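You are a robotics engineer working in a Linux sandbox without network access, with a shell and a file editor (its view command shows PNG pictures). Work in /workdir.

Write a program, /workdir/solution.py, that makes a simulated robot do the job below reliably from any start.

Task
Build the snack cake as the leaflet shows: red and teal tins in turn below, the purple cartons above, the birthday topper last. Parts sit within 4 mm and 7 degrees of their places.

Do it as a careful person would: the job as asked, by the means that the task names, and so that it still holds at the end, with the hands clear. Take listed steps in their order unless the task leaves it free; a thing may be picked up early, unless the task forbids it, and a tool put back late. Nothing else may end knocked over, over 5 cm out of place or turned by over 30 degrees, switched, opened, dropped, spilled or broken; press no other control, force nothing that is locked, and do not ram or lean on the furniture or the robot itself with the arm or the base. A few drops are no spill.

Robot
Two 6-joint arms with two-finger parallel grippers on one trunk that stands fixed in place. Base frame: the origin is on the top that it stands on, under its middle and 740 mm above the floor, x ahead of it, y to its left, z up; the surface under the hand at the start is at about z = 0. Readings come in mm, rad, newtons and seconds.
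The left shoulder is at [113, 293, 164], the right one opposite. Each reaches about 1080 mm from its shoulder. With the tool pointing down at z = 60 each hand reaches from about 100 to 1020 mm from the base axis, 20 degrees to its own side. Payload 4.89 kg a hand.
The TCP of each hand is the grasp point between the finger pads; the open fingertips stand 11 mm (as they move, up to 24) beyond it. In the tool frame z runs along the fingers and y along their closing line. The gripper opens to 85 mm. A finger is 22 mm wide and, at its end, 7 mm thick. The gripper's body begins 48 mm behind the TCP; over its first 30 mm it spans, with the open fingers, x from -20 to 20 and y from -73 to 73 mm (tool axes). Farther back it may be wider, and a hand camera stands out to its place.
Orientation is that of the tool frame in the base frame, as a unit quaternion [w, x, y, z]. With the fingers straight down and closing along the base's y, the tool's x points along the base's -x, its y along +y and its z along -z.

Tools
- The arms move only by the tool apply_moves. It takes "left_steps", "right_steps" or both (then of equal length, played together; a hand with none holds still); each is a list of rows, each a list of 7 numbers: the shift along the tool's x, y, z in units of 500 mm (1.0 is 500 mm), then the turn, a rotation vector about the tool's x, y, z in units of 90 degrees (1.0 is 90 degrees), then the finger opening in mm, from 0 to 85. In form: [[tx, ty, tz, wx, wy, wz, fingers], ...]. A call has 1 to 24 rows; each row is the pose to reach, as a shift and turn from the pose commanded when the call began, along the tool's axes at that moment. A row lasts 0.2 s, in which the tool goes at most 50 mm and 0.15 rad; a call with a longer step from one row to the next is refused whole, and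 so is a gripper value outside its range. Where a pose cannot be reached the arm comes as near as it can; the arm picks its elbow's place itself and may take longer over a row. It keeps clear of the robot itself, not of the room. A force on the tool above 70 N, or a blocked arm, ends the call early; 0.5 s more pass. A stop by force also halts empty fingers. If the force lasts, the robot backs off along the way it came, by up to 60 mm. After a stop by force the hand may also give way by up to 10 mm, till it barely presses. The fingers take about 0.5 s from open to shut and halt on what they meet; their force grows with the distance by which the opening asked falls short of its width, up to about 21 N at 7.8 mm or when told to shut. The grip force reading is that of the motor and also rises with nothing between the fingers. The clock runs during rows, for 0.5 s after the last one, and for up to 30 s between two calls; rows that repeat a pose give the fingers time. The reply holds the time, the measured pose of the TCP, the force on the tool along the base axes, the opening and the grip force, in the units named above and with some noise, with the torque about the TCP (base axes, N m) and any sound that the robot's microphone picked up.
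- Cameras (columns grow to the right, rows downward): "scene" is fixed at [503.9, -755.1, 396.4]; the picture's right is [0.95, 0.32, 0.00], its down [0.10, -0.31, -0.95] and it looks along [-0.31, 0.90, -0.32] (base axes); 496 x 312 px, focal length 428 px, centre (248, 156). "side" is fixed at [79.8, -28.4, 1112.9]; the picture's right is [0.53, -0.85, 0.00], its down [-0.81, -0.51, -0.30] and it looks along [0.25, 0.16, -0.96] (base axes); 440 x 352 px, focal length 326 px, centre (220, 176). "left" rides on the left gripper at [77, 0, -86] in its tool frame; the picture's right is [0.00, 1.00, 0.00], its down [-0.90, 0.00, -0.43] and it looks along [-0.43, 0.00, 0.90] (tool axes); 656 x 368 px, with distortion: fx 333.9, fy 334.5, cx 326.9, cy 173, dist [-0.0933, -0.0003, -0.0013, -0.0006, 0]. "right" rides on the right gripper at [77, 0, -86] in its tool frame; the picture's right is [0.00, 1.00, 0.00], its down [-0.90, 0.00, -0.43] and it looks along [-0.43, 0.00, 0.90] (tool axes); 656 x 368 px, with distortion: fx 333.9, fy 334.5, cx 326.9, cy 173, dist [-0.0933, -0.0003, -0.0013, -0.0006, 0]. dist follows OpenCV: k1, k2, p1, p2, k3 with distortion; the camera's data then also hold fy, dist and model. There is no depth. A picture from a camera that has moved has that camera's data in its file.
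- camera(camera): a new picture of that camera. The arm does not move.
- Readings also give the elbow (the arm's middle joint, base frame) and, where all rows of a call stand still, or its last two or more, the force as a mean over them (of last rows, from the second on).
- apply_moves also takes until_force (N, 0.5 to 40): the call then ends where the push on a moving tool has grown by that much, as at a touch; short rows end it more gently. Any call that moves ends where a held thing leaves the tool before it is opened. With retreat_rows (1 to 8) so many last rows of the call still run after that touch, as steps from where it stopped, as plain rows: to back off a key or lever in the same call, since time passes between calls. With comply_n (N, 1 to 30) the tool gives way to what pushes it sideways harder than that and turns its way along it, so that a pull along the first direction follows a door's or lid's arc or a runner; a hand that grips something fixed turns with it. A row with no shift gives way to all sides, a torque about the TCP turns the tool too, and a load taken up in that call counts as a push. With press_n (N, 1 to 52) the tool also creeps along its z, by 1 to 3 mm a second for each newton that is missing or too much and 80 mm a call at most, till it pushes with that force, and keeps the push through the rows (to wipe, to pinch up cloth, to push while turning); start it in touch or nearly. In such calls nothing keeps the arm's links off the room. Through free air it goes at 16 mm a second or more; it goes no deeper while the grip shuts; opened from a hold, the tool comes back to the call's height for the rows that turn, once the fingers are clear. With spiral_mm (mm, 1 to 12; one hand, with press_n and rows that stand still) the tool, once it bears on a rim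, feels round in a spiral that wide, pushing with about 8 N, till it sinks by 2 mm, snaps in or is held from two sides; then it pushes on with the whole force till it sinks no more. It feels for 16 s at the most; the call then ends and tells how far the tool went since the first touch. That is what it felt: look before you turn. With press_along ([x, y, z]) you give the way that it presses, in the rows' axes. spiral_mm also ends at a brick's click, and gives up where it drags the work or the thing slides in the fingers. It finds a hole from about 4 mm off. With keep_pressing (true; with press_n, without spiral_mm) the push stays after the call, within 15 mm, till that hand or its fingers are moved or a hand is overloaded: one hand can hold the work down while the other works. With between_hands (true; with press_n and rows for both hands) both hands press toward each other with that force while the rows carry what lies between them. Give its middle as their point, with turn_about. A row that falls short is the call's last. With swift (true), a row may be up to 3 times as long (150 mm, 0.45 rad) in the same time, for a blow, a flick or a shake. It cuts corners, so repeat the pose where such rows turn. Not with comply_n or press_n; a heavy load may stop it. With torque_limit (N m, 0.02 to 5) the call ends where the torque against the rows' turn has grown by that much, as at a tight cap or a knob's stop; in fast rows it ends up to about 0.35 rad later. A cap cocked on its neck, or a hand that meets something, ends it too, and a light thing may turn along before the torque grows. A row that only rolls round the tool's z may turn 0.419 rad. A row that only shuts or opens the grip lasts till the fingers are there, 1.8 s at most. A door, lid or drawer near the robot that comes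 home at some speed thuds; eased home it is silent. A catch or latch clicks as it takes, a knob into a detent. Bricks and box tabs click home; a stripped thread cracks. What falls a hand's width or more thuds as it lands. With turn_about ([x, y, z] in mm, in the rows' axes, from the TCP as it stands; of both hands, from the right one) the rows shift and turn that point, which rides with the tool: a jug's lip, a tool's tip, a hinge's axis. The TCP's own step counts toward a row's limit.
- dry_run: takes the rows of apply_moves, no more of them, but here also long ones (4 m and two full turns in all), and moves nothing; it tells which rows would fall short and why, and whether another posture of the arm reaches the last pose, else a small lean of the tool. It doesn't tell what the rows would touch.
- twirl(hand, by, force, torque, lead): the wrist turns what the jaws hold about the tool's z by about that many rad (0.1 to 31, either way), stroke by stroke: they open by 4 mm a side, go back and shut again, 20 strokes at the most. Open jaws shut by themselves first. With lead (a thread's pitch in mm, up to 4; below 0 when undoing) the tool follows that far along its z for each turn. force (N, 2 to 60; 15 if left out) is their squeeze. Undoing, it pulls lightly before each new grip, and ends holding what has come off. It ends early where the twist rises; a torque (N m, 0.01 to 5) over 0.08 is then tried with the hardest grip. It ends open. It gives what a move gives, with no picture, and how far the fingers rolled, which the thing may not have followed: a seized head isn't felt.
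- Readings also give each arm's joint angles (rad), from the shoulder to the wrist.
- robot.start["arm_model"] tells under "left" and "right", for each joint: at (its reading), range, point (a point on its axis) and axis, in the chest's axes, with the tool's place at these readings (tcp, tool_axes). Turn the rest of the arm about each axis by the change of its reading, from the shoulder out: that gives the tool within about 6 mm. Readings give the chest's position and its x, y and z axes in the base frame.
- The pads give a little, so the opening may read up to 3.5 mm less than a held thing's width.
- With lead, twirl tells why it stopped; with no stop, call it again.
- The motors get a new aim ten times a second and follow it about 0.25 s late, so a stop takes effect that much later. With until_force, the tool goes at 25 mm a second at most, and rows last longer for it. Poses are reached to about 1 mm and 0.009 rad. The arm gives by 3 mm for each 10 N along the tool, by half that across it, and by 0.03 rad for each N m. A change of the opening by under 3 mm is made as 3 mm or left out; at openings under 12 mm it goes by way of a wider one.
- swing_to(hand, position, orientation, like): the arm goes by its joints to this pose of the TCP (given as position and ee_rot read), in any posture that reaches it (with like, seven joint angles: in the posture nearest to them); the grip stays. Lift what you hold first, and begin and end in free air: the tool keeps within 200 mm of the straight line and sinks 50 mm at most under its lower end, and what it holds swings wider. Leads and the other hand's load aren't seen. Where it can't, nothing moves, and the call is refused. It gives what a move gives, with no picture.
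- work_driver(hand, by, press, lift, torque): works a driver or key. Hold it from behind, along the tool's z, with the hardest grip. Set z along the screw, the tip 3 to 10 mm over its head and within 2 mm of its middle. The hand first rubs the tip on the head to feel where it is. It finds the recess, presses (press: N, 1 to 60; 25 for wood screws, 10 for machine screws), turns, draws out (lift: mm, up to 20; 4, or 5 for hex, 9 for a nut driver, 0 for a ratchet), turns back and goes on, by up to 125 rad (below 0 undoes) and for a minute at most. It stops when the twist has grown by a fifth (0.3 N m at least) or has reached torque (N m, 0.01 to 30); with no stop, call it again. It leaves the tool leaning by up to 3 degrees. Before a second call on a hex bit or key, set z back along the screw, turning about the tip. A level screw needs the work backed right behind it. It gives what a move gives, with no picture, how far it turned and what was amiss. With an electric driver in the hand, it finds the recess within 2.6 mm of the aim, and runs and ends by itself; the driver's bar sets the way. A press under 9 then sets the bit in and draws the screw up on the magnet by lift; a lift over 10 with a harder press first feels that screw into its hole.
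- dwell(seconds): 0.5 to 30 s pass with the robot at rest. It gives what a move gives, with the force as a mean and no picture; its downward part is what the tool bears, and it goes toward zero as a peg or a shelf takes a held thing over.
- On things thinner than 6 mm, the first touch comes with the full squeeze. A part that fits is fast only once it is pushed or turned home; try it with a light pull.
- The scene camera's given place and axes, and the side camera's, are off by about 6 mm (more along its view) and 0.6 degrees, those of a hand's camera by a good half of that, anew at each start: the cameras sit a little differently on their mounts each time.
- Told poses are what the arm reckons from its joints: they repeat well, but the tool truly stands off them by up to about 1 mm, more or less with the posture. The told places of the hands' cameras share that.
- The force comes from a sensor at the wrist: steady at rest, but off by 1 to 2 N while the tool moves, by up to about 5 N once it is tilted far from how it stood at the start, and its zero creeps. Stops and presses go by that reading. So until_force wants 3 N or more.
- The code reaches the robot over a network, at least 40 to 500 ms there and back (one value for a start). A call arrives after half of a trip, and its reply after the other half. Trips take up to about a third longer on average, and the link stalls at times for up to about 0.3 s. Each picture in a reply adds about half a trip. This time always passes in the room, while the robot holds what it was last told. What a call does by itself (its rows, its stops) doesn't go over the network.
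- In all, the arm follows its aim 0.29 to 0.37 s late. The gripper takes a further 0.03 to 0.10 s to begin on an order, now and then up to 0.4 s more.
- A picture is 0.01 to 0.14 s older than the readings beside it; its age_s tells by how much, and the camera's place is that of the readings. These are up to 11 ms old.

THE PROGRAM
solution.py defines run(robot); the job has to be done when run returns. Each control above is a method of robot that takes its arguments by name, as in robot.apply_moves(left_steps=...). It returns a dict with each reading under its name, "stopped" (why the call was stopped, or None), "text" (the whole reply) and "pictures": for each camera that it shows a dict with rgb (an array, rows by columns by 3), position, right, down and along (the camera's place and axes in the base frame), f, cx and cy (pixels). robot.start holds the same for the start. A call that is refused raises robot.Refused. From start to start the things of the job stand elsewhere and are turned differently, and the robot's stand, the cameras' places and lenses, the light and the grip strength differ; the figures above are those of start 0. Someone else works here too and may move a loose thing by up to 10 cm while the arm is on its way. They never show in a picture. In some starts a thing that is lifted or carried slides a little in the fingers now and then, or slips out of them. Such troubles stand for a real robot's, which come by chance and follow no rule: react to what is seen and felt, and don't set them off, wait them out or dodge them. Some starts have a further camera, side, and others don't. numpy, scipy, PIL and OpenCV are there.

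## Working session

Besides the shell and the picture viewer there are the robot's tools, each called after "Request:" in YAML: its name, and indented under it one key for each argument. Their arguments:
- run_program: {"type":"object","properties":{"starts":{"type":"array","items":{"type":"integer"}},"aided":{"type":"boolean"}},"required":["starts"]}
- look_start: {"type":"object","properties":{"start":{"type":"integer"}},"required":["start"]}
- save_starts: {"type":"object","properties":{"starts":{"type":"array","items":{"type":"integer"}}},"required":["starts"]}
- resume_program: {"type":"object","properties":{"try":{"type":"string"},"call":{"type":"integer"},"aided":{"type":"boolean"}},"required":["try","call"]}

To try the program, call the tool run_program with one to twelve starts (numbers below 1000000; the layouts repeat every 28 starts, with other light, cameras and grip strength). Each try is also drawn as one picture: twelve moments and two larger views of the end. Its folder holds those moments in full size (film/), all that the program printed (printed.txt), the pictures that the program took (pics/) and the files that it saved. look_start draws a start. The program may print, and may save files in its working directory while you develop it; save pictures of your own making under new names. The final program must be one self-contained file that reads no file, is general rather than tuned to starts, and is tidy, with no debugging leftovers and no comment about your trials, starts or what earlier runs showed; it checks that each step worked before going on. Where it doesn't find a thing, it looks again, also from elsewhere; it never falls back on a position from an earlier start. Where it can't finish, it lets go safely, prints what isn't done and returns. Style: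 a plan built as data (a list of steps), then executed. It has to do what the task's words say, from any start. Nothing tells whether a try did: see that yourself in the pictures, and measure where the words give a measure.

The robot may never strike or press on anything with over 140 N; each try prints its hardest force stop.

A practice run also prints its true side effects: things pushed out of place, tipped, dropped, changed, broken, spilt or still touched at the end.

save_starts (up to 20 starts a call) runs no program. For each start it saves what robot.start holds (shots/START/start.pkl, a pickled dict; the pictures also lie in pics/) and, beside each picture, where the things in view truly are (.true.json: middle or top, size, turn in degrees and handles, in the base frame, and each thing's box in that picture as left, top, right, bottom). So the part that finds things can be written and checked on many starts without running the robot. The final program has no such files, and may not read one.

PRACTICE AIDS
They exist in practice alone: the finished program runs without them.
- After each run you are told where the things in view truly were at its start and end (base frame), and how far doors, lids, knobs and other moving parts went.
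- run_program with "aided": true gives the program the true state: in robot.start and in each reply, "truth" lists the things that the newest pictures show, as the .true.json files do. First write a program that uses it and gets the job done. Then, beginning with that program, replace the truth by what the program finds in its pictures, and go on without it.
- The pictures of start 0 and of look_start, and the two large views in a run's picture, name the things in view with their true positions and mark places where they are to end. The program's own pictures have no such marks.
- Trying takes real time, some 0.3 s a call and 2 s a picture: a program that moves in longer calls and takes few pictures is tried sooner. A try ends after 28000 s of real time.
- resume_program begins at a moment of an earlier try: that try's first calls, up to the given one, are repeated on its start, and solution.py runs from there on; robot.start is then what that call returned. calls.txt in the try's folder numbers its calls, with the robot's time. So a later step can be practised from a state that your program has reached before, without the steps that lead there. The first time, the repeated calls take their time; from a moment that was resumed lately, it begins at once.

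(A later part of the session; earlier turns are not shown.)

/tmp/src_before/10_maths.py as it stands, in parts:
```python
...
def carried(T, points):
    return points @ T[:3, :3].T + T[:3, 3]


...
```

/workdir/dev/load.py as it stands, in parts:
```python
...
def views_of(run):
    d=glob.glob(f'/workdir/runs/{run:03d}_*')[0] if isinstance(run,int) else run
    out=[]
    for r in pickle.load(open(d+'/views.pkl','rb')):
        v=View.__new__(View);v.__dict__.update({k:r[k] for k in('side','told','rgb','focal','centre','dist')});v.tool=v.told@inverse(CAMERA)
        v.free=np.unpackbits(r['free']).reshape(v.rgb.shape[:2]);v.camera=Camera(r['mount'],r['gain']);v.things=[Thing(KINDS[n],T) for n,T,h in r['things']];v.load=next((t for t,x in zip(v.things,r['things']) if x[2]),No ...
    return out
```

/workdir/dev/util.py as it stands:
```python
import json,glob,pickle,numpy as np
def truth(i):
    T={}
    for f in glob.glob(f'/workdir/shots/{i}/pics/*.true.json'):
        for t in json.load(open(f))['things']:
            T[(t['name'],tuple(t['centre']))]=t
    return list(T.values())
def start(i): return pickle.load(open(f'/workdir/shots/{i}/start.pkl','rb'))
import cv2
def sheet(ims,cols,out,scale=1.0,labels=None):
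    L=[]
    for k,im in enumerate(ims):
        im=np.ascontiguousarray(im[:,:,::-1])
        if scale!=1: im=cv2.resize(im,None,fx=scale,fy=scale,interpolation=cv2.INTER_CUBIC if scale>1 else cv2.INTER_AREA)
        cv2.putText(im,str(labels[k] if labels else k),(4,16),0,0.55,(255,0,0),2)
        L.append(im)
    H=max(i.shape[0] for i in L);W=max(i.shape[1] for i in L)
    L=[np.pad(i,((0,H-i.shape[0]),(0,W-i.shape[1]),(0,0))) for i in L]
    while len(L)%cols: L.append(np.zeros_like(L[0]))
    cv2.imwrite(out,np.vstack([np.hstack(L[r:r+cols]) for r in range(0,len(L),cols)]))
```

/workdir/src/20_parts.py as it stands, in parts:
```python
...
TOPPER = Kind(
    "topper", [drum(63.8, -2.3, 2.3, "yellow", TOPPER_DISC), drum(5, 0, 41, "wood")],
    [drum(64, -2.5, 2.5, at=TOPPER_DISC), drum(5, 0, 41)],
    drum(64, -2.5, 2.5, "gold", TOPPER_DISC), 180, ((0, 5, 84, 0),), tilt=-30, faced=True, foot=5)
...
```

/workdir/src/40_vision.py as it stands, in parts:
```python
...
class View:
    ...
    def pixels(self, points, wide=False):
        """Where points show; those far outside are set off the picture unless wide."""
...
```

Request:
run_program:
  starts: [129,116,117,118,119,120,123,125,126,130,131,150]

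```text
start 129: the program ran to its end; ended at 781 s after 356 calls; force stops 0; side effects: none; picture: runs/051_start129/film.png
truly, at the start (base frame, mm): round cake board middle [283.0, 39.0, 19.0], turned -91.0 degrees; square pillar middle [338.0, 470.0, 52.0], turned 170.0 degrees; red wafer roll tin middle [398.0, 345.0, 45.0], turned -113.0 degrees; teal wafer roll tin middle [318.0, 315.0, 45.0], turned 19.0 degrees; red wafer roll tin middle [59.0, 175.0, 45.0], turned 59.0 degrees; teal wafer roll tin middle [203.0, 227.0, 45.0], turned -4.0 degrees; red wafer roll tin middle [429.0, 181.0, 45.0], turned 55.0 degrees; teal wafer roll tin middle [145.0, 327.0, 45.0], turned 7.0 degrees; middle tier middle [318.0, -163.0, 42.0], turned -92.0 degrees; plum drop carton middle [93.0, -123.0, 31.0], turned 22.0 degrees; plum drop carton middle [70.0, -302.0, 31.0], turned 105.0 degrees; plum drop carton middle [255.0, -267.0, 31.0], turned -176.0 degrees; plum drop carton middle [137.0, 13.0, 31.0], turned 76.0 degrees; top tier middle [386.0, -325.0, 22.0], turned -91.0 degrees; birthday topper middle [339.0, 234.0, 57.0], turned -112.0 degrees; topper holder middle [339.0, 234.0, 15.0], turned 68.0 degrees
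truly, at the end (base frame, mm): round cake board middle [282.0, 37.0, 19.0], turned -92.0 degrees; square pillar middle [282.0, 37.0, 68.0], turned 178.0 degrees; red wafer roll tin middle [342.0, 68.0, 61.0], turned -114.0 degrees; teal wafer roll tin middle [339.0, 1.0, 61.0], turned 16.0 degrees; red wafer roll tin middle [225.0, 73.0, 61.0], turned 57.0 degrees; teal wafer roll tin middle [222.0, 6.0, 61.0], turned -7.0 degrees; red wafer roll tin middle [280.0, -31.0, 61.0], turned 23.0 degrees; teal wafer roll tin middle [284.0, 105.0, 61.0], turned -133.0 degrees; middle tier middle [282.0, 37.0, 147.0], turned -90.0 degrees; plum drop carton middle [331.0, 36.0, 142.0], turned 90.0 degrees; plum drop carton middle [282.0, 87.0, 142.0], turned 179.0 degrees; plum drop carton middle [232.0, 37.0, 142.0], turned -90.0 degrees; plum drop carton middle [281.0, -13.0, 142.0], turned -1.0 degrees; top tier middle [281.0, 37.0, 197.0], turned -91.0 degrees; birthday topper middle [281.0, 37.0, 247.0], turned -91.0 degrees; topper holder middle [339.0, 234.0, 15.0], turned 68.0 degrees
truly, parts that move: door turns from 0 (shut) to 100 (open) degrees: 0 at the start, 0 to 0 on the way, 0 at the end
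The cake is built.

start 116: the program ran to its end; ended at 1016 s after 440 calls; force stops 0; side effects: none; picture: runs/051_start116/film.png
truly, at the start (base frame, mm): round cake board middle [370.0, 92.0, 19.0], turned -174.0 degrees; square pillar middle [472.0, 335.0, 52.0], turned -108.0 degrees; red wafer roll tin middle [574.0, 333.0, 45.0], turned -179.0 degrees; teal wafer roll tin middle [321.0, 440.0, 45.0], turned -170.0 degrees; red wafer roll tin middle [222.0, 61.0, 45.0], turned 7.0 degrees; teal wafer roll tin middle [476.0, 277.0, 45.0], turned 88.0 degrees; red wafer roll tin middle [260.0, 301.0, 45.0], turned -19.0 degrees; teal wafer roll tin middle [168.0, 175.0, 45.0], turned 177.0 degrees; middle tier middle [308.0, -136.0, 42.0], turned -93.0 degrees; plum drop carton middle [580.0, -269.0, 31.0], turned -77.0 degrees; plum drop carton middle [171.0, 73.0, 31.0], turned -95.0 degrees; plum drop carton middle [208.0, -253.0, 31.0], turned -59.0 degrees; plum drop carton middle [189.0, -365.0, 31.0], turned -110.0 degrees; top tier middle [360.0, -363.0, 22.0], turned 84.0 degrees; birthday topper middle [400.0, 273.0, 57.0], turned -104.0 degrees; topper holder middle [400.0, 273.0, 15.0], turned 76.0 degrees
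truly, at the end (base frame, mm): round cake board middle [370.0, 93.0, 19.0], turned -174.0 degrees; square pillar middle [370.0, 93.0, 68.0], turned -174.0 degrees; red wafer roll tin middle [409.0, 37.0, 61.0], turned 171.0 degrees; teal wafer roll tin middle [342.0, 31.0, 61.0], turned -165.0 degrees; red wafer roll tin middle [397.0, 154.0, 61.0], turned -33.0 degrees; teal wafer roll tin middle [437.0, 100.0, 61.0], turned 94.0 degrees; red wafer roll tin middle [303.0, 85.0, 61.0], turned -15.0 degrees; teal wafer roll tin middle [330.0, 147.0, 61.0], turned -176.0 degrees; middle tier middle [369.0, 93.0, 147.0], turned -84.0 degrees; plum drop carton middle [320.0, 88.0, 142.0], turned -84.0 degrees; plum drop carton middle [374.0, 43.0, 142.0], turned -173.0 degrees; plum drop carton middle [419.0, 98.0, 142.0], turned -84.0 degrees; plum drop carton middle [364.0, 142.0, 142.0], turned 5.0 degrees; top tier middle [369.0, 93.0, 197.0], turned 96.0 degrees; birthday topper middle [369.0, 94.0, 247.0], turned -173.0 degrees; leaflet middle [608.0, -9.0, 133.0], turned -88.0 degrees
truly, parts that move: door lever turns from 0 (shut) to 40 (open) degrees: -0 at the start, -0 to -0 on the way, -0 at the end
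Setback: the carton has slipped.
Setback: the top tier has slipped.
The cake is built.

start 117: the program ran to its end; ended at 751 s after 366 calls; force stops 0; side effects: none; picture: runs/051_start117/film.png
truly, at the start (base frame, mm): round cake board middle [360.0, 31.0, 19.0], turned -93.0 degrees; square pillar middle [152.0, 198.0, 52.0], turned 137.0 degrees; red wafer roll tin middle [117.0, 1.0, 45.0], turned 99.0 degrees; teal wafer roll tin middle [391.0, 447.0, 45.0], turned -111.0 degrees; red wafer roll tin middle [145.0, 87.0, 45.0], turned -84.0 degrees; teal wafer roll tin middle [406.0, 209.0, 45.0], turned -77.0 degrees; red wafer roll tin middle [226.0, 403.0, 45.0], turned -76.0 degrees; teal wafer roll tin middle [284.0, 247.0, 45.0], turned -97.0 degrees; middle tier middle [423.0, -184.0, 42.0], turned 15.0 degrees; plum drop carton middle [33.0, -256.0, 31.0], turned -78.0 degrees; plum drop carton middle [126.0, -117.0, 31.0], turned 23.0 degrees; plum drop carton middle [196.0, -146.0, 31.0], turned 112.0 degrees; plum drop carton middle [170.0, -281.0, 31.0], turned -151.0 degrees; top tier middle [371.0, -412.0, 22.0], turned 145.0 degrees; birthday topper middle [408.0, 305.0, 57.0], turned -55.0 degrees; ceiling light switch rocker middle [734.0, 400.0, 403.0], turned to 7.0 degrees (shut -7.0, open 7.0)
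truly, at the end (base frame, mm): round cake board middle [361.0, 31.0, 19.0], turned -93.0 degrees; red wafer roll tin middle [357.0, -37.0, 61.0], turned 126.0 degrees; teal wafer roll tin middle [418.0, -6.0, 61.0], turned -116.0 degrees; red wafer roll tin middle [422.0, 61.0, 61.0], turned -84.0 degrees; teal wafer roll tin middle [301.0, -1.0, 61.0], turned -80.0 degrees; red wafer roll tin middle [304.0, 67.0, 61.0], turned -65.0 degrees; teal wafer roll tin middle [365.0, 98.0, 61.0], turned -99.0 degrees; middle tier middle [362.0, 31.0, 147.0], turned -3.0 degrees; plum drop carton middle [312.0, 33.0, 142.0], turned -93.0 degrees; plum drop carton middle [358.0, -18.0, 142.0], turned -3.0 degrees; plum drop carton middle [412.0, 28.0, 142.0], turned 86.0 degrees; plum drop carton middle [365.0, 81.0, 142.0], turned 178.0 degrees; top tier middle [362.0, 31.0, 197.0], turned 176.0 degrees; birthday topper middle [362.0, 31.0, 247.0], turned -93.0 degrees; leaflet middle [632.0, -12.0, 133.0], turned -90.0 degrees; topper holder middle [409.0, 305.0, 15.0], turned 125.0 degrees
truly, parts that move: ceiling light switch rocker turns from -7 (shut) to 7 (open) degrees: 7 at the start, 7 to 7 on the way, 7 at the end
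The cake is built.

start 118: the program ran to its end; ended at 809 s after 424 calls; force stops 0; side effects: none; picture: runs/051_start118/film.png
truly, at the start (base frame, mm): round cake board middle [351.0, 502.0, 19.0], turned -84.0 degrees; square pillar middle [180.0, 618.0, 52.0], turned 7.0 degrees; red wafer roll tin middle [373.0, 854.0, 45.0], turned 99.0 degrees; teal wafer roll tin middle [601.0, 761.0, 45.0], turned 119.0 degrees; red wafer roll tin middle [106.0, 570.0, 45.0], turned -71.0 degrees; teal wafer roll tin middle [463.0, 736.0, 45.0], turned -142.0 degrees; red wafer roll tin middle [162.0, 806.0, 45.0], turned -23.0 degrees; teal wafer roll tin middle [247.0, 811.0, 45.0], turned 59.0 degrees; middle tier middle [441.0, 293.0, 42.0], turned 179.0 degrees; plum drop carton middle [288.0, 198.0, 31.0], turned -18.0 degrees; plum drop carton middle [478.0, 177.0, 31.0], turned 125.0 degrees; plum drop carton middle [150.0, 301.0, 31.0], turned 55.0 degrees; plum drop carton middle [219.0, 331.0, 31.0], turned 16.0 degrees; top tier middle [150.0, 128.0, 22.0], turned 112.0 degrees; birthday topper middle [357.0, 715.0, 57.0], turned -50.0 degrees; topper holder middle [357.0, 715.0, 15.0], turned 130.0 degrees
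truly, at the end (base frame, mm): round cake board middle [351.0, 502.0, 19.0], turned -84.0 degrees; square pillar middle [350.0, 501.0, 68.0], turned 6.0 degrees; teal wafer roll tin middle [295.0, 462.0, 61.0], turned 95.0 degrees; red wafer roll tin middle [289.0, 529.0, 61.0], turned -78.0 degrees; teal wafer roll tin middle [343.0, 569.0, 61.0], turned -135.0 degrees; red wafer roll tin middle [405.0, 542.0, 61.0], turned -32.0 degrees; teal wafer roll tin middle [413.0, 475.0, 61.0], turned 64.0 degrees; middle tier middle [350.0, 501.0, 147.0], turned -174.0 degrees; plum drop carton middle [345.0, 550.0, 142.0], turned 6.0 degrees; plum drop carton middle [400.0, 506.0, 142.0], turned 96.0 degrees; plum drop carton middle [301.0, 495.0, 142.0], turned 96.0 degrees; plum drop carton middle [356.0, 451.0, 142.0], turned 7.0 degrees; top tier middle [350.0, 500.0, 197.0], turned 96.0 degrees; birthday topper middle [350.0, 500.0, 247.0], turned -84.0 degrees; yellow t-shirt middle [307.0, -319.0, 32.0], its own corners (two of the hem, then the upper outer ends) [[386.0, -314.0, 1.0], [314.0, -323.0, 1.0], [258.0, -221.0, 1.0], [362.0, -396.0, 1.0]], the middle of its top edge [223.0, -297.0, 5.0], 20% lying open; leaflet middle [624.0, 500.0, 133.0], turned -90.0 degrees
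truly, parts that move: ceiling light switch rocker turns from -7 (shut) to 7 (open) degrees: 7 at the start, 7 to 7 on the way, 7 at the end
Setback: can't find the teal tin.
The cake is built.

start 119: the program ran to its end; ended at 903 s after 441 calls; force stops 0; side effects: none; picture: runs/051_start119/film.png
truly, at the start (base frame, mm): round cake board middle [351.0, -5.0, 19.0], turned -90.0 degrees; square pillar middle [172.0, 177.0, 52.0], turned 78.0 degrees; red wafer roll tin middle [181.0, 29.0, 45.0], turned 96.0 degrees; teal wafer roll tin middle [351.0, 168.0, 45.0], turned -3.0 degrees; red wafer roll tin middle [135.0, 97.0, 45.0], turned -13.0 degrees; teal wafer roll tin middle [467.0, 376.0, 45.0], turned -87.0 degrees; red wafer roll tin middle [225.0, 371.0, 45.0], turned 80.0 degrees; teal wafer roll tin middle [430.0, 190.0, 45.0], turned -113.0 degrees; middle tier middle [398.0, -201.0, 42.0], turned 173.0 degrees; plum drop carton middle [177.0, -317.0, 31.0], turned 3.0 degrees; plum drop carton middle [124.0, -206.0, 31.0], turned 75.0 degrees; plum drop carton middle [239.0, -201.0, 31.0], turned -29.0 degrees; plum drop carton middle [265.0, -283.0, 31.0], turned -68.0 degrees; top tier middle [327.0, -413.0, 22.0], turned -107.0 degrees; birthday topper middle [359.0, 286.0, 57.0], turned -126.0 degrees; leaflet middle [607.0, 17.0, 133.0], turned -88.0 degrees
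truly, at the end (base frame, mm): round cake board middle [352.0, -5.0, 19.0], turned -91.0 degrees; square pillar middle [352.0, -5.0, 68.0], turned 90.0 degrees; red wafer roll tin middle [411.0, 28.0, 61.0], turned 96.0 degrees; teal wafer roll tin middle [410.0, -39.0, 61.0], turned -3.0 degrees; red wafer roll tin middle [294.0, 30.0, 61.0], turned -12.0 degrees; teal wafer roll tin middle [292.0, -38.0, 61.0], turned -90.0 degrees; red wafer roll tin middle [351.0, -72.0, 61.0], turned 4.0 degrees; teal wafer roll tin middle [353.0, 63.0, 61.0], turned -114.0 degrees; middle tier middle [352.0, -5.0, 147.0], turned -177.0 degrees; plum drop carton middle [354.0, -54.0, 142.0], turned 3.0 degrees; plum drop carton middle [302.0, -7.0, 142.0], turned 94.0 degrees; plum drop carton middle [349.0, 45.0, 142.0], turned 3.0 degrees; plum drop carton middle [401.0, -1.0, 142.0], turned -87.0 degrees; top tier middle [352.0, -5.0, 197.0], turned -87.0 degrees; birthday topper middle [77.0, 143.0, 3.0], turned 137.0 degrees; topper holder middle [359.0, 286.0, 15.0], turned 54.0 degrees
Setback: the topper does not go into its place.
Setback: no arm can bring the topper to its place.
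Setback: no arm can bring the topper to its place.
Setback: no arm can bring the topper to its place.
Setback: no arm can bring the topper to its place.
Setback: no arm can bring the topper to its place.
Setback: no arm can bring the topper to its place.
Not in place: topper.

start 120: the program ran to its end; ended at 736 s after 402 calls; force stops 0; side effects: none; picture: runs/051_start120/film.png
truly, at the start (base frame, mm): round cake board middle [325.0, -8.0, 19.0], turned -89.0 degrees; square pillar middle [447.0, 124.0, 52.0], turned 179.0 degrees; red wafer roll tin middle [221.0, 146.0, 45.0], turned -113.0 degrees; teal wafer roll tin middle [294.0, 439.0, 45.0], turned 125.0 degrees; red wafer roll tin middle [188.0, 338.0, 45.0], turned -176.0 degrees; teal wafer roll tin middle [256.0, 325.0, 45.0], turned 163.0 degrees; red wafer roll tin middle [346.0, 231.0, 45.0], turned 89.0 degrees; teal wafer roll tin middle [487.0, 382.0, 45.0], turned -102.0 degrees; middle tier middle [399.0, -219.0, 42.0], turned -91.0 degrees; plum drop carton middle [271.0, -229.0, 31.0], turned 46.0 degrees; plum drop carton middle [275.0, -166.0, 31.0], turned 94.0 degrees; plum drop carton middle [107.0, -158.0, 31.0], turned -144.0 degrees; plum drop carton middle [150.0, -101.0, 31.0], turned 69.0 degrees; top tier middle [465.0, -375.0, 22.0], turned 151.0 degrees; birthday topper middle [451.0, 276.0, 57.0], turned -104.0 degrees; leaflet middle [613.0, 67.0, 133.0], turned -86.0 degrees
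truly, at the end (base frame, mm): round cake board middle [324.0, -8.0, 19.0], turned -89.0 degrees; square pillar middle [324.0, -8.0, 68.0], turned -179.0 degrees; red wafer roll tin middle [265.0, 24.0, 61.0], turned -113.0 degrees; teal wafer roll tin middle [266.0, -44.0, 61.0], turned 124.0 degrees; red wafer roll tin middle [326.0, -76.0, 61.0], turned -56.0 degrees; teal wafer roll tin middle [383.0, -42.0, 61.0], turned 165.0 degrees; red wafer roll tin middle [382.0, 26.0, 61.0], turned 91.0 degrees; teal wafer roll tin middle [323.0, 59.0, 61.0], turned -102.0 degrees; middle tier middle [324.0, -8.0, 147.0], turned -88.0 degrees; plum drop carton middle [374.0, -6.0, 142.0], turned 92.0 degrees; plum drop carton middle [275.0, -10.0, 142.0], turned 92.0 degrees; plum drop carton middle [327.0, -58.0, 142.0], turned -178.0 degrees; plum drop carton middle [323.0, 42.0, 142.0], turned 1.0 degrees; top tier middle [325.0, -8.0, 197.0], turned -179.0 degrees; birthday topper middle [324.0, -8.0, 247.0], turned -88.0 degrees; topper holder middle [450.0, 276.0, 15.0], turned 76.0 degrees
truly, parts that move: door lever turns from 0 (shut) to 40 (open) degrees: -0 at the start, -0 to -0 on the way, -0 at the end
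The cake is built.

start 123: the program ran to its end; ended at 781 s after 396 calls; force stops 0; side effects: none; picture: runs/051_start123/film.png
truly, at the start (base frame, mm): round cake board middle [348.0, 425.0, 19.0], turned -79.0 degrees; square pillar middle [88.0, 535.0, 52.0], turned -111.0 degrees; red wafer roll tin middle [176.0, 530.0, 45.0], turned -86.0 degrees; teal wafer roll tin middle [174.0, 816.0, 45.0], turned -19.0 degrees; red wafer roll tin middle [453.0, 588.0, 45.0], turned -84.0 degrees; teal wafer roll tin middle [205.0, 749.0, 45.0], turned -7.0 degrees; red wafer roll tin middle [289.0, 746.0, 45.0], turned 167.0 degrees; teal wafer roll tin middle [328.0, 836.0, 45.0], turned -24.0 degrees; middle tier middle [401.0, 160.0, 42.0], turned -76.0 degrees; plum drop carton middle [270.0, 57.0, 31.0], turned -97.0 degrees; plum drop carton middle [197.0, -19.0, 31.0], turned 146.0 degrees; plum drop carton middle [141.0, 53.0, 31.0], turned 118.0 degrees; plum drop carton middle [173.0, 138.0, 31.0], turned 31.0 degrees; top tier middle [138.0, 260.0, 22.0], turned 72.0 degrees; birthday topper middle [371.0, 624.0, 57.0], turned -80.0 degrees; yellow t-shirt middle [307.0, -419.0, 32.0], its own corners (two of the hem, then the upper outer ends) [[386.0, -415.0, 1.0], [314.0, -423.0, 1.0], [258.0, -321.0, 1.0], [362.0, -496.0, 1.0]], the middle of its top edge [223.0, -397.0, 5.0], 20% lying open
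truly, at the end (base frame, mm): round cake board middle [348.0, 425.0, 19.0], turned -79.0 degrees; square pillar middle [348.0, 424.0, 68.0], turned -169.0 degrees; red wafer roll tin middle [284.0, 448.0, 61.0], turned -135.0 degrees; teal wafer roll tin middle [412.0, 402.0, 61.0], turned -53.0 degrees; red wafer roll tin middle [361.0, 358.0, 61.0], turned -88.0 degrees; teal wafer roll tin middle [335.0, 491.0, 61.0], turned -12.0 degrees; red wafer roll tin middle [400.0, 468.0, 61.0], turned 163.0 degrees; teal wafer roll tin middle [297.0, 380.0, 61.0], turned -33.0 degrees; middle tier middle [348.0, 424.0, 147.0], turned -79.0 degrees; plum drop carton middle [396.0, 433.0, 142.0], turned -79.0 degrees; plum drop carton middle [358.0, 375.0, 142.0], turned -169.0 degrees; plum drop carton middle [338.0, 473.0, 142.0], turned -169.0 degrees; plum drop carton middle [299.0, 414.0, 142.0], turned 101.0 degrees; top tier middle [347.0, 423.0, 197.0], turned 101.0 degrees; birthday topper middle [347.0, 423.0, 247.0], turned -79.0 degrees; yellow t-shirt middle [307.0, -419.0, 32.0], its own corners (two of the hem, then the upper outer ends) [[386.0, -415.0, 1.0], [314.0, -423.0, 1.0], [258.0, -321.0, 1.0], [362.0, -496.0, 1.0]], the middle of its top edge [223.0, -397.0, 5.0], 20% lying open
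Setback: the left arm fell short.
Setback: the left arm was stopped: stopped in row 5 (left hand): the held thing left the tool; the commanded pose is now the measured one.
The cake is built.

start 125: the program ran to its end; ended at 746 s after 382 calls; force stops 0; side effects: none; picture: runs/051_start125/film.png
truly, at the start (base frame, mm): round cake board middle [335.0, 494.0, 19.0], turned -92.0 degrees; square pillar middle [117.0, 713.0, 52.0], turned -154.0 degrees; red wafer roll tin middle [390.0, 678.0, 45.0], turned 57.0 degrees; teal wafer roll tin middle [479.0, 485.0, 45.0], turned 177.0 degrees; red wafer roll tin middle [456.0, 944.0, 45.0], turned 101.0 degrees; teal wafer roll tin middle [106.0, 635.0, 45.0], turned 86.0 degrees; red wafer roll tin middle [295.0, 777.0, 45.0], turned -160.0 degrees; teal wafer roll tin middle [415.0, 869.0, 45.0], turned -86.0 degrees; middle tier middle [312.0, 243.0, 42.0], turned -10.0 degrees; plum drop carton middle [180.0, 121.0, 31.0], turned 4.0 degrees; plum drop carton middle [300.0, 76.0, 31.0], turned 133.0 degrees; plum drop carton middle [149.0, 538.0, 31.0], turned 30.0 degrees; plum drop carton middle [183.0, 372.0, 31.0], turned 104.0 degrees; top tier middle [523.0, 200.0, 22.0], turned -144.0 degrees; birthday topper middle [375.0, 778.0, 57.0], turned -111.0 degrees; topper holder middle [375.0, 778.0, 15.0], turned 69.0 degrees
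truly, at the end (base frame, mm): round cake board middle [335.0, 495.0, 19.0], turned -92.0 degrees; square pillar middle [335.0, 495.0, 68.0], turned 179.0 degrees; red wafer roll tin middle [278.0, 531.0, 61.0], turned 56.0 degrees; teal wafer roll tin middle [275.0, 463.0, 61.0], turned 174.0 degrees; teal wafer roll tin middle [393.0, 459.0, 61.0], turned 114.0 degrees; red wafer roll tin middle [395.0, 527.0, 61.0], turned -160.0 degrees; teal wafer roll tin middle [337.0, 562.0, 61.0], turned -89.0 degrees; middle tier middle [335.0, 495.0, 147.0], turned -1.0 degrees; plum drop carton middle [336.0, 545.0, 142.0], turned 178.0 degrees; plum drop carton middle [385.0, 494.0, 142.0], turned 89.0 degrees; plum drop carton middle [334.0, 445.0, 142.0], turned -1.0 degrees; plum drop carton middle [285.0, 496.0, 142.0], turned 89.0 degrees; top tier middle [335.0, 496.0, 197.0], turned 179.0 degrees; birthday topper middle [335.0, 496.0, 247.0], turned -92.0 degrees; yellow t-shirt middle [307.0, -319.0, 32.0], its own corners (two of the hem, then the upper outer ends) [[386.0, -315.0, 1.0], [314.0, -323.0, 1.0], [258.0, -221.0, 1.0], [362.0, -396.0, 1.0]], the middle of its top edge [223.0, -297.0, 5.0], 20% lying open; leaflet middle [624.0, 500.0, 133.0], turned -90.0 degrees
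The cake is built.

start 126: the program ran to its end; ended at 848 s after 374 calls; force stops 0; side effects: none; picture: runs/051_start126/film.png
truly, at the start (base frame, mm): round cake board middle [337.0, 125.0, 19.0], turned -166.0 degrees; square pillar middle [291.0, 318.0, 52.0], turned 98.0 degrees; red wafer roll tin middle [408.0, 306.0, 45.0], turned -175.0 degrees; teal wafer roll tin middle [155.0, 299.0, 45.0], turned 62.0 degrees; red wafer roll tin middle [407.0, 505.0, 45.0], turned -161.0 degrees; teal wafer roll tin middle [137.0, 57.0, 45.0], turned -23.0 degrees; red wafer roll tin middle [228.0, 372.0, 45.0], turned 65.0 degrees; teal wafer roll tin middle [196.0, 519.0, 45.0], turned -128.0 degrees; middle tier middle [345.0, -95.0, 42.0], turned -97.0 degrees; plum drop carton middle [190.0, -33.0, 31.0], turned 14.0 degrees; plum drop carton middle [305.0, -216.0, 31.0], turned 106.0 degrees; plum drop carton middle [110.0, -145.0, 31.0], turned -155.0 degrees; plum drop carton middle [210.0, -159.0, 31.0], turned 114.0 degrees; top tier middle [437.0, -285.0, 22.0], turned -63.0 degrees; birthday topper middle [505.0, 327.0, 57.0], turned -87.0 degrees; leaflet middle [598.0, 51.0, 133.0], turned -88.0 degrees
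truly, at the end (base frame, mm): round cake board middle [337.0, 125.0, 19.0], turned -166.0 degrees; square pillar middle [337.0, 125.0, 68.0], turned 104.0 degrees; red wafer roll tin middle [384.0, 76.0, 61.0], turned -178.0 degrees; teal wafer roll tin middle [402.0, 141.0, 61.0], turned 32.0 degrees; red wafer roll tin middle [271.0, 108.0, 61.0], turned -163.0 degrees; teal wafer roll tin middle [318.0, 60.0, 61.0], turned -23.0 degrees; red wafer roll tin middle [355.0, 190.0, 61.0], turned 38.0 degrees; teal wafer roll tin middle [290.0, 174.0, 61.0], turned -97.0 degrees; middle tier middle [336.0, 124.0, 147.0], turned -76.0 degrees; plum drop carton middle [348.0, 76.0, 142.0], turned 15.0 degrees; plum drop carton middle [288.0, 113.0, 142.0], turned 103.0 degrees; plum drop carton middle [325.0, 173.0, 142.0], turned -167.0 degrees; plum drop carton middle [384.0, 137.0, 142.0], turned 104.0 degrees; top tier middle [336.0, 124.0, 197.0], turned -76.0 degrees; birthday topper middle [337.0, 126.0, 247.0], turned -166.0 degrees; leaflet middle [598.0, 51.0, 133.0], turned -88.0 degrees
Setback: the top tier has slipped.
The cake is built.

start 130: the program ran to its end; ended at 918 s after 458 calls; force stops 0; side effects: none; picture: runs/051_start130/film.png
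truly, at the start (base frame, mm): round cake board middle [277.0, 287.0, 19.0], turned 96.0 degrees; square pillar middle [165.0, 594.0, 52.0], turned 9.0 degrees; red wafer roll tin middle [342.0, 481.0, 45.0], turned -179.0 degrees; teal wafer roll tin middle [430.0, 457.0, 45.0], turned -40.0 degrees; red wafer roll tin middle [360.0, 612.0, 45.0], turned -9.0 degrees; teal wafer roll tin middle [292.0, 617.0, 45.0], turned -176.0 degrees; red wafer roll tin middle [246.0, 461.0, 45.0], turned 94.0 degrees; teal wafer roll tin middle [269.0, 707.0, 45.0], turned -17.0 degrees; middle tier middle [280.0, 75.0, 42.0], turned -103.0 degrees; plum drop carton middle [208.0, -62.0, 31.0], turned -135.0 degrees; plum drop carton middle [430.0, 335.0, 31.0], turned 173.0 degrees; plum drop carton middle [133.0, -56.0, 31.0], turned -24.0 degrees; plum drop carton middle [161.0, 141.0, 31.0], turned 105.0 degrees; top tier middle [465.0, -68.0, 22.0], turned 107.0 degrees; birthday topper middle [450.0, 594.0, 57.0], turned -107.0 degrees; topper holder middle [450.0, 594.0, 15.0], turned 73.0 degrees
truly, at the end (base frame, mm): round cake board middle [277.0, 286.0, 19.0], turned 96.0 degrees; square pillar middle [277.0, 286.0, 68.0], turned 7.0 degrees; red wafer roll tin middle [332.0, 326.0, 61.0], turned -175.0 degrees; teal wafer roll tin middle [222.0, 246.0, 61.0], turned -37.0 degrees; red wafer roll tin middle [283.0, 219.0, 61.0], turned -4.0 degrees; teal wafer roll tin middle [339.0, 258.0, 61.0], turned 177.0 degrees; red wafer roll tin middle [215.0, 313.0, 61.0], turned 69.0 degrees; teal wafer roll tin middle [270.0, 353.0, 61.0], turned -10.0 degrees; middle tier middle [277.0, 286.0, 147.0], turned -80.0 degrees; plum drop carton middle [285.0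, 237.0, 142.0], turned -170.0 degrees; plum drop carton middle [268.0, 335.0, 142.0], turned -170.0 degrees; plum drop carton middle [228.0, 278.0, 142.0], turned 99.0 degrees; plum drop carton middle [326.0, 294.0, 142.0], turned 100.0 degrees; top tier middle [277.0, 286.0, 197.0], turned 100.0 degrees; birthday topper middle [237.0, 60.0, 3.0], turned 4.0 degrees; yellow t-shirt middle [307.0, -519.0, 32.0], its own corners (two of the hem, then the upper outer ends) [[386.0, -515.0, 1.0], [314.0, -523.0, 1.0], [258.0, -421.0, 1.0], [362.0, -596.0, 1.0]], the middle of its top edge [223.0, -497.0, 5.0], 20% lying open
Setback: the topper does not go into its place.
Setback: no arm can bring the topper to its place.
Setback: no arm can bring the topper to its place.
Setback: no arm can bring the topper to its place.
Setback: no arm can bring the topper to its place.
Setback: no arm can bring the topper to its place.
Not in place: topper.

start 131: the program ran to its end; ended at 692 s after 367 calls; force stops 0; side effects: none; picture: runs/051_start131/film.png
truly, at the start (base frame, mm): round cake board middle [373.0, -11.0, 19.0], turned 88.0 degrees; square pillar middle [475.0, 148.0, 52.0], turned 109.0 degrees; red wafer roll tin middle [247.0, 264.0, 45.0], turned -121.0 degrees; teal wafer roll tin middle [265.0, 429.0, 45.0], turned -136.0 degrees; red wafer roll tin middle [332.0, 146.0, 45.0], turned 53.0 degrees; teal wafer roll tin middle [154.0, 23.0, 45.0], turned 117.0 degrees; red wafer roll tin middle [179.0, 160.0, 45.0], turned -87.0 degrees; teal wafer roll tin middle [465.0, 282.0, 45.0], turned 131.0 degrees; middle tier middle [317.0, -222.0, 42.0], turned -86.0 degrees; plum drop carton middle [281.0, -373.0, 31.0],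 turned 129.0 degrees; plum drop carton middle [442.0, -250.0, 31.0], turned -15.0 degrees; plum drop carton middle [105.0, -134.0, 31.0], turned -149.0 degrees; plum drop carton middle [134.0, -188.0, 31.0], turned -178.0 degrees; top tier middle [466.0, -336.0, 22.0], turned -170.0 degrees; birthday topper middle [346.0, 309.0, 57.0], turned -119.0 degrees; leaflet middle [621.0, -14.0, 133.0], turned -89.0 degrees
truly, at the end (base frame, mm): round cake board middle [373.0, -11.0, 19.0], turned 88.0 degrees; square pillar middle [373.0, -11.0, 68.0], turned 88.0 degrees; red wafer roll tin middle [371.0, -78.0, 61.0], turned -167.0 degrees; teal wafer roll tin middle [313.0, -43.0, 61.0], turned 178.0 degrees; red wafer roll tin middle [433.0, 21.0, 61.0], turned 52.0 degrees; teal wafer roll tin middle [375.0, 57.0, 61.0], turned 115.0 degrees; red wafer roll tin middle [316.0, 25.0, 61.0], turned -89.0 degrees; teal wafer roll tin middle [431.0, -47.0, 61.0], turned 128.0 degrees; middle tier middle [373.0, -11.0, 147.0], turned -93.0 degrees; plum drop carton middle [371.0, -61.0, 142.0], turned 176.0 degrees; plum drop carton middle [376.0, 39.0, 142.0], turned -2.0 degrees; plum drop carton middle [423.0, -13.0, 142.0], turned -92.0 degrees; plum drop carton middle [323.0, -8.0, 142.0], turned 87.0 degrees; top tier middle [374.0, -11.0, 197.0], turned 179.0 degrees; birthday topper middle [373.0, -10.0, 247.0], turned -92.0 degrees; leaflet middle [621.0, -14.0, 133.0], turned -89.0 degrees
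The cake is built.

start 150: the program ran to its end; ended at 896 s after 398 calls; force stops 0; side effects: none; picture: runs/051_start150/film.png
truly, at the start (base frame, mm): round cake board middle [301.0, 197.0, 19.0], turned -94.0 degrees; square pillar middle [218.0, 548.0, 52.0], turned -110.0 degrees; red wafer roll tin middle [145.0, 94.0, 45.0], turned 131.0 degrees; teal wafer roll tin middle [562.0, 421.0, 45.0], turned -3.0 degrees; red wafer roll tin middle [233.0, 442.0, 45.0], turned 45.0 degrees; teal wafer roll tin middle [277.0, 350.0, 45.0], turned -157.0 degrees; red wafer roll tin middle [386.0, 369.0, 45.0], turned -47.0 degrees; teal wafer roll tin middle [315.0, 570.0, 45.0], turned 6.0 degrees; middle tier middle [314.0, -20.0, 42.0], turned -99.0 degrees; plum drop carton middle [98.0, 253.0, 31.0], turned -147.0 degrees; plum drop carton middle [181.0, -155.0, 31.0], turned 75.0 degrees; plum drop carton middle [379.0, -222.0, 31.0], turned -19.0 degrees; plum drop carton middle [47.0, -266.0, 31.0], turned -52.0 degrees; top tier middle [250.0, -255.0, 22.0], turned -95.0 degrees; birthday topper middle [354.0, 464.0, 57.0], turned -90.0 degrees; leaflet middle [544.0, 110.0, 133.0], turned -88.0 degrees
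truly, at the end (base frame, mm): round cake board middle [301.0, 197.0, 19.0], turned -94.0 degrees; square pillar middle [301.0, 197.0, 68.0], turned -93.0 degrees; red wafer roll tin middle [361.0, 227.0, 61.0], turned 172.0 degrees; teal wafer roll tin middle [240.0, 167.0, 61.0], turned -7.0 degrees; teal wafer roll tin middle [306.0, 265.0, 61.0], turned -177.0 degrees; red wafer roll tin middle [296.0, 130.0, 61.0], turned -51.0 degrees; teal wafer roll tin middle [357.0, 159.0, 61.0], turned 2.0 degrees; middle tier middle [300.0, 197.0, 147.0], turned -93.0 degrees; plum drop carton middle [251.0, 201.0, 142.0], turned 87.0 degrees; plum drop carton middle [350.0, 194.0, 142.0], turned 87.0 degrees; plum drop carton middle [298.0, 148.0, 142.0], turned -3.0 degrees; plum drop carton middle [304.0, 247.0, 142.0], turned -5.0 degrees; top tier middle [300.0, 197.0, 197.0], turned -93.0 degrees; birthday topper middle [300.0, 197.0, 247.0], turned -93.0 degrees; leaflet middle [544.0, 110.0, 133.0], turned -88.0 degrees
truly, parts that move: door lever turns from 0 (shut) to 40 (open) degrees: -0 at the start, -0 to -0 on the way, -0 at the end
The cake is built.
```

```bash
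cd /workdir; python dev/sum.py 51 | cut -c1-900; for s in 119 130; do echo "--- $s"; sed -n '/== topper/,/no arm/p' runs/051_start$s/log.txt | grep -v "noway\|cake\|astray?" | cut -c1-220 | head -48; done
```

```text
051_start116 | pilL | redL | teaL | teaL | redL | redL | teaL | midL | carL | carR15 | carR45 ~-0.01(0,0,0,0d) [the carton has slipped @89] | car>R53 | carR | carL15 | toptiR ~0.73(-0,0,8,1d) [the top tier has slipped @122] | topL30 END [] 1016.20
051_start117 | pilL | teaL | redR | redL | teaL | teaL | redL15 | midR | carR | carR | carL | carL | toptiR | topL30 END [] 751.20
051_start118 [can't find the teal tin @28] | pilL ~0.91(-0,-0,4,0d) | redL | teaL | teaL | redL | redL23 | teaL | midL | carL ~0.95(-0,-0,3,0d) | carL | carL15 | carL45 | toptiL | topL30 END [] 808.80
051_start119 | pilL | redL | teaL | teaL | redL | redL15 | teaL | midR | carR | carR | carR15 | carL | toptiR | topL30 ~0.92(4,0,-1,2d) miss(24,0d@113) miss(23,0d@116) miss(23,0d@119) miss(23,0d@122) [the topper does not go into its place @122] gone topper [150. 100.   0.] [no arm can bring the topper to its place @125] [no arm can bring the topper to its place @131] [no arm can bring the topper to its place @132] [no arm can bring the topper to its place @133] [no arm can bring the topper to its place @134] [no arm can bring the topper to its place @135] END ['topper'] 903.10
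051_start120 | pilL | redL | teaL | teaL | redL | redL23 | teaL | midR | carL | carR | carR | carR | toptiR | topL30 END [] 735.60
051_start123 | pilL38 [the left arm fell short @19] (dry9/18) | pilL60 | teaL | redL | redL | teaL | teaL | redL23 | midL [the left arm was stopped: stopped in row 5 (left hand): the he @71] | midL | carL | carL | carL | carL | toptiL23 | topL30 END [] 780.70
051_start125 | pilL | redL | teaL | teaL | redL | redL | teaL15 | midL | carL | carL | carL23 | carL30 | toptiL | topL30 END [] 746.20
051_start126 | pilL | redL | teaR | teaL23 | redL | redL15 | teaL15 | midL | carL | carL | carR | carR | toptiR ~0.58(0,-0,7,1d) [the top tier has slipped @103] | topL23 END [] 847.80
051_start129 | pilR23 | teaL | redL | redL | teaL | teaL38 | redL | midR | carL | carL | carR | carR30 | toptiR | topL30 END [] 780.50
051_start130 | tea>L | pilL15 | teaL | redL | redL | teaL | teaL | redL15 | midL ~0.96(0,-0,3,0d) | carL | carL | carL | carL | toptiL | topL38 ~0.93(6,-0,-0,4d) miss(23,0d@118) miss(22,0d@121) miss(22,0d@124) miss(22,0d@127) [the topper does not go into its place @127] gone topper [360.  10.   0.] [no arm can bring the topper to its place @130] [no arm can bring the topper to its place @139] [no arm can bring the topper to its place @140] [no arm can bring the topper to its place @141] [no arm can bring the topper to its place @142] END ['topper'] 918.40
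051_start131 | pilL | redL | teaL | teaL | redL | redL | teaL15 | midR | carR | carL | carR | carR15 | toptiR | topR30 END [] 692.00
051_start150 gone pillar [214.69 551.7    0.02] | pilL15 | teaL | redL | redL | teaL | teaL | redL15 | midL | carL | carR | carL | carL15 | toptiR15 | topL30 END [] 895.90
--- 119
== topper True left 6.38 30.00 686.20 #108
  see topper 0.90/220 [-1.6 1.8 -0.1 0.0 0.0 -0.4] #109
  see topper 0.84/226 [0.2 0.3 0.0 0.0 0.0 0.1]
  gap 4.10 19.2 #110
  see topper 0.91/229 [-0.3 0.0 0.0 0.0 0.0 0.2]
  gripped [358.85 285.96   5.32] 54.97
  load 0.92 [0.0 0.0 0.0 0.0 0.0 0.0] 19.4 #111
  base 0.93/219 [0.0 0.1 -0.1 0.0 0.1 -0.2]
  load 0.92 [4.0 0.0 -1.3 -0.0 2.1 -0.0] 19.3 #112
  base 1.00/205 [0.0 0.0 0.0 0.1 0.2 0.1]
  stop 0 stopped in row 8 (left hand): the force on the tool changed by as much as was asked; the c
  spiral [-0.2 -0.7 24.0 -0.4 -0.2 1.0] None
  load 0.92 [0.0 0.0 0.0 0.0 0.0 0.0] 19.2 #113
  in [0.1 -1.5 23.6 -0.3 -0.2 0.9] [-2.5 -1.4  2.7]
  load 0.93 [0.0 0.0 0.0 0.0 0.0 0.0] 19.3 #114
  base 0.94/233 [0.1 0.1 0.1 0.0 0.0 -0.2]
  load 0.92 [0.0 0.0 0.0 0.0 0.0 0.0] 18.7 #115
  base 1.00/191 [0.0 0.0 0.1 0.1 0.1 0.1]
  stop 0 stopped in row 8 (left hand): the force on the tool changed by as much as was asked; the c
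  spiral [-0.9 0.1 23.4 0.2 -0.0 0.6] None
  load 0.92 [0.0 0.0 0.0 0.0 0.0 0.0] 19.6 #116
  in [-0.6 -0.8 23.1 0.2 0.1 0.3] [-1.2 -1.9  2.9]
  load 0.93 [0.0 0.0 0.0 0.0 0.0 0.0] 18.8 #117
  base 0.93/224 [0.1 0.0 0.0 0.0 -0.0 -0.1]
  load 0.93 [0.0 0.0 0.0 0.0 0.0 0.0] 18.8 #118
  base 1.00/179 [0.0 0.0 0.0 0.0 0.0 0.0]
  stop 0 stopped in row 9 (left hand): the force on the tool changed by as much as was asked; the c
  spiral [-0.3 -1.2 23.1 -0.3 0.2 0.2] None
  load 0.92 [0.0 0.0 0.0 0.0 0.0 0.0] 19.2 #119
  in [-0.1 0.8 22.9 -0.2 0.1 -0.1] [-2.4 -1.2  3.5]
  load 0.92 [0.0 0.0 0.0 0.0 0.0 0.0] 19.5 #120
  base 0.92/226 [0.2 0.1 0.0 0.0 -0.0 -0.2]
  load 0.92 [0.0 0.0 0.0 0.0 0.0 0.0] 18.6 #121
  base 0.99/192 [0.0 0.0 0.1 0.0 0.0 0.3]
  stop 0 stopped in row 8 (left hand): the force on the tool changed by as much as was asked; the c
  spiral [0.3 0.1 23.0 0.3 -0.3 1.1] None
  load 0.91 [0.0 0.0 0.0 0.0 0.0 0.0] 19.1 #122
  in [0.5 -3.4 22.9 0.3 -0.2 0.8] [-1.5 -2.3  2.8]
TROUBLE the topper does not go into its place
  load 0.95 [-1.5 -0.0 0.1 0.0 -1.0 -0.1] 19.1 #123
  stop 0 stopped in row 8 (left hand): the force on the tool changed by as much as was asked; the c
  load 0.92 [0.0 0.0 0.0 0.0 0.0 0.0] 18.8 #124
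  down [2.1 -0.3 1.2 0.1 -0.2 -0.6] #125
  see topper 0.00/116 [0.0 0.0 0.0 0.0 0.0 0.0]
gone topper [150. 100.   0.]
TROUBLE no arm can bring the topper to its place #126
--- 130
== topper True left 8.13 38.00 699.70 #113
  see topper 0.90/198 [0.1 -0.0 -0.1 0.0 0.0 0.1] #114
  see topper 0.89/257 [0.0 -0.1 0.5 0.0 0.0 -0.0]
  gap 4.00 27.8 #115
  see topper 0.92/229 [-0.0 -0.3 -0.1 0.0 0.0 0.1]
  gripped [449.27 594.39   4.98] 72.72
  load 0.93 [5.9 -0.0 -0.3 -0.0 3.9 0.0] 28.0 #116
  base 0.96/218 [0.1 -0.2 0.1 -0.1 -0.0 0.3]
  load 0.93 [0.0 0.0 0.0 0.0 0.0 0.0] 28.1 #117
  base 0.98/123 [-0.0 -0.1 0.1 -0.1 -0.0 0.0]
  stop 0 stopped in row 8 (left hand): the force on the tool changed by as much as was asked; the c
  spiral [1.3 0.4 22.5 0.3 0.2 0.1] None
  load 0.92 [0.0 0.0 0.0 0.0 0.0 0.0] 27.9 #118
  in [0.9 0.5 22.6 0.2 0.1 -0.0] [-0.9 -0.1  5.9]
  load 0.93 [0.0 0.0 0.0 0.0 0.0 0.0] 27.9 #119
  base 0.95/193 [0.1 -0.2 0.0 -0.0 -0.0 -0.0]
  load 0.93 [0.0 0.0 0.0 0.0 0.0 0.0] 27.3 #120
  base 1.00/121 [0.0 -0.0 0.0 -0.1 0.0 -0.2]
  stop 0 stopped in row 8 (left hand): the force on the tool changed by as much as was asked; the c
  spiral [0.5 -0.7 22.5 0.2 -0.1 -1.4] None
  load 0.93 [0.0 0.0 0.0 0.0 0.0 0.0] 27.5 #121
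  in [0.5 -0.4 22.4 0.1 -0.1 -1.4] [-1.1 -0.9  5.8]
  load 0.93 [0.0 0.0 0.0 0.0 0.0 0.0] 28.1 #122
  base 0.95/196 [0.1 -0.1 0.0 0.0 0.0 -0.2]
  load 0.93 [0.0 0.0 0.0 0.0 0.0 0.0] 27.6 #123
  base 1.00/119 [0.0 0.0 0.0 -0.0 -0.0 -0.2]
  stop 0 stopped in row 8 (left hand): the force on the tool changed by as much as was asked; the c
  spiral [0.1 -0.1 22.2 -0.3 0.0 -0.4] None
  load 0.93 [0.0 0.0 0.0 0.0 0.0 0.0] 27.8 #124
  in [-0.0 -2.4 22.1 -0.3 0.0 -0.5] [-0.9 -1.3  5.2]
  load 0.93 [0.0 0.0 0.0 0.0 0.0 0.0] 28.1 #125
  base 0.94/193 [0.1 -0.0 0.0 0.0 0.0 0.2]
  load 0.93 [0.0 0.0 0.0 0.0 0.0 0.0] 28.3 #126
  base 0.98/123 [0.0 0.0 0.0 -0.0 -0.0 -0.3]
  stop 0 stopped in row 8 (left hand): the force on the tool changed by as much as was asked; the c
  spiral [1.0 0.3 21.9 0.3 -0.1 0.9] None
  load 0.93 [0.0 0.0 0.0 0.0 0.0 0.0] 28.3 #127
  in [0.1 2.6 22.0 0.3 -0.1 0.8] [-1.2 -0.4  5.9]
TROUBLE the topper does not go into its place
  load 0.94 [0.0 0.0 0.0 0.0 0.0 0.0] 27.6 #128
  stop 0 stopped in row 9 (left hand): the force on the tool changed by as much as was asked; the c
  load 0.94 [0.0 0.0 0.0 0.0 0.0 0.0] 27.8 #129
  down [-0.7 -1.5 -0.1 -0.4 -0.1 -0.2] #130
  see topper 0.00/84 [0.0 0.0 0.0 0.0 0.0 0.0]
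gone topper [360.  10.   0.]
TROUBLE no arm can bring the topper to its place #131
```

```bash
cd /workdir/dev && cat > r.py <<'E'
from load import *
I=[];N=[]
for r,ks in (('051_start119',(110,111,112,113,114)),('051_start130',(115,116,117,118,119))):
    V=views_of('/workdir/runs/'+r)
    for k in ks:
        v=V[k];t=v.load or next(t for t in v.things if t.kind is TOPPER)
        im=cv2.resize(v.rgb,None,fx=3,fy=3,interpolation=cv2.INTER_CUBIC)
        for z in (0,20,40):
            p=((v.pixels(carried(t.pose,np.array([[0,0,z]])))[0]+.5)*3).astype(int);cv2.line(im,p+(30,0),p+(50,0),(0,255,0),1)
        I.append(im[150:950,850:1120]);N.append(k)
sheet(I,10,'/tmp/a.png',0.7,N)
E
python r.py; cat util.py | grep -n "def sheet" -A8
```

```text
10:def sheet(ims,cols,out,scale=1.0,labels=None):
11-    L=[]
12-    for k,im in enumerate(ims):
13-        im=np.ascontiguousarray(im[:,:,::-1])
14-        if scale!=1: im=cv2.resize(im,None,fx=scale,fy=scale,interpolation=cv2.INTER_CUBIC if scale>1 else cv2.INTER_AREA)
15-        cv2.putText(im,str(labels[k] if labels else k),(4,16),0,0.55,(255,0,0),2)
16-        L.append(im)
17-    H=max(i.shape[0] for i in L);W=max(i.shape[1] for i in L)
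18-    L=[np.pad(i,((0,H-i.shape[0]),(0,W-i.shape[1]),(0,0))) for i in L]
```

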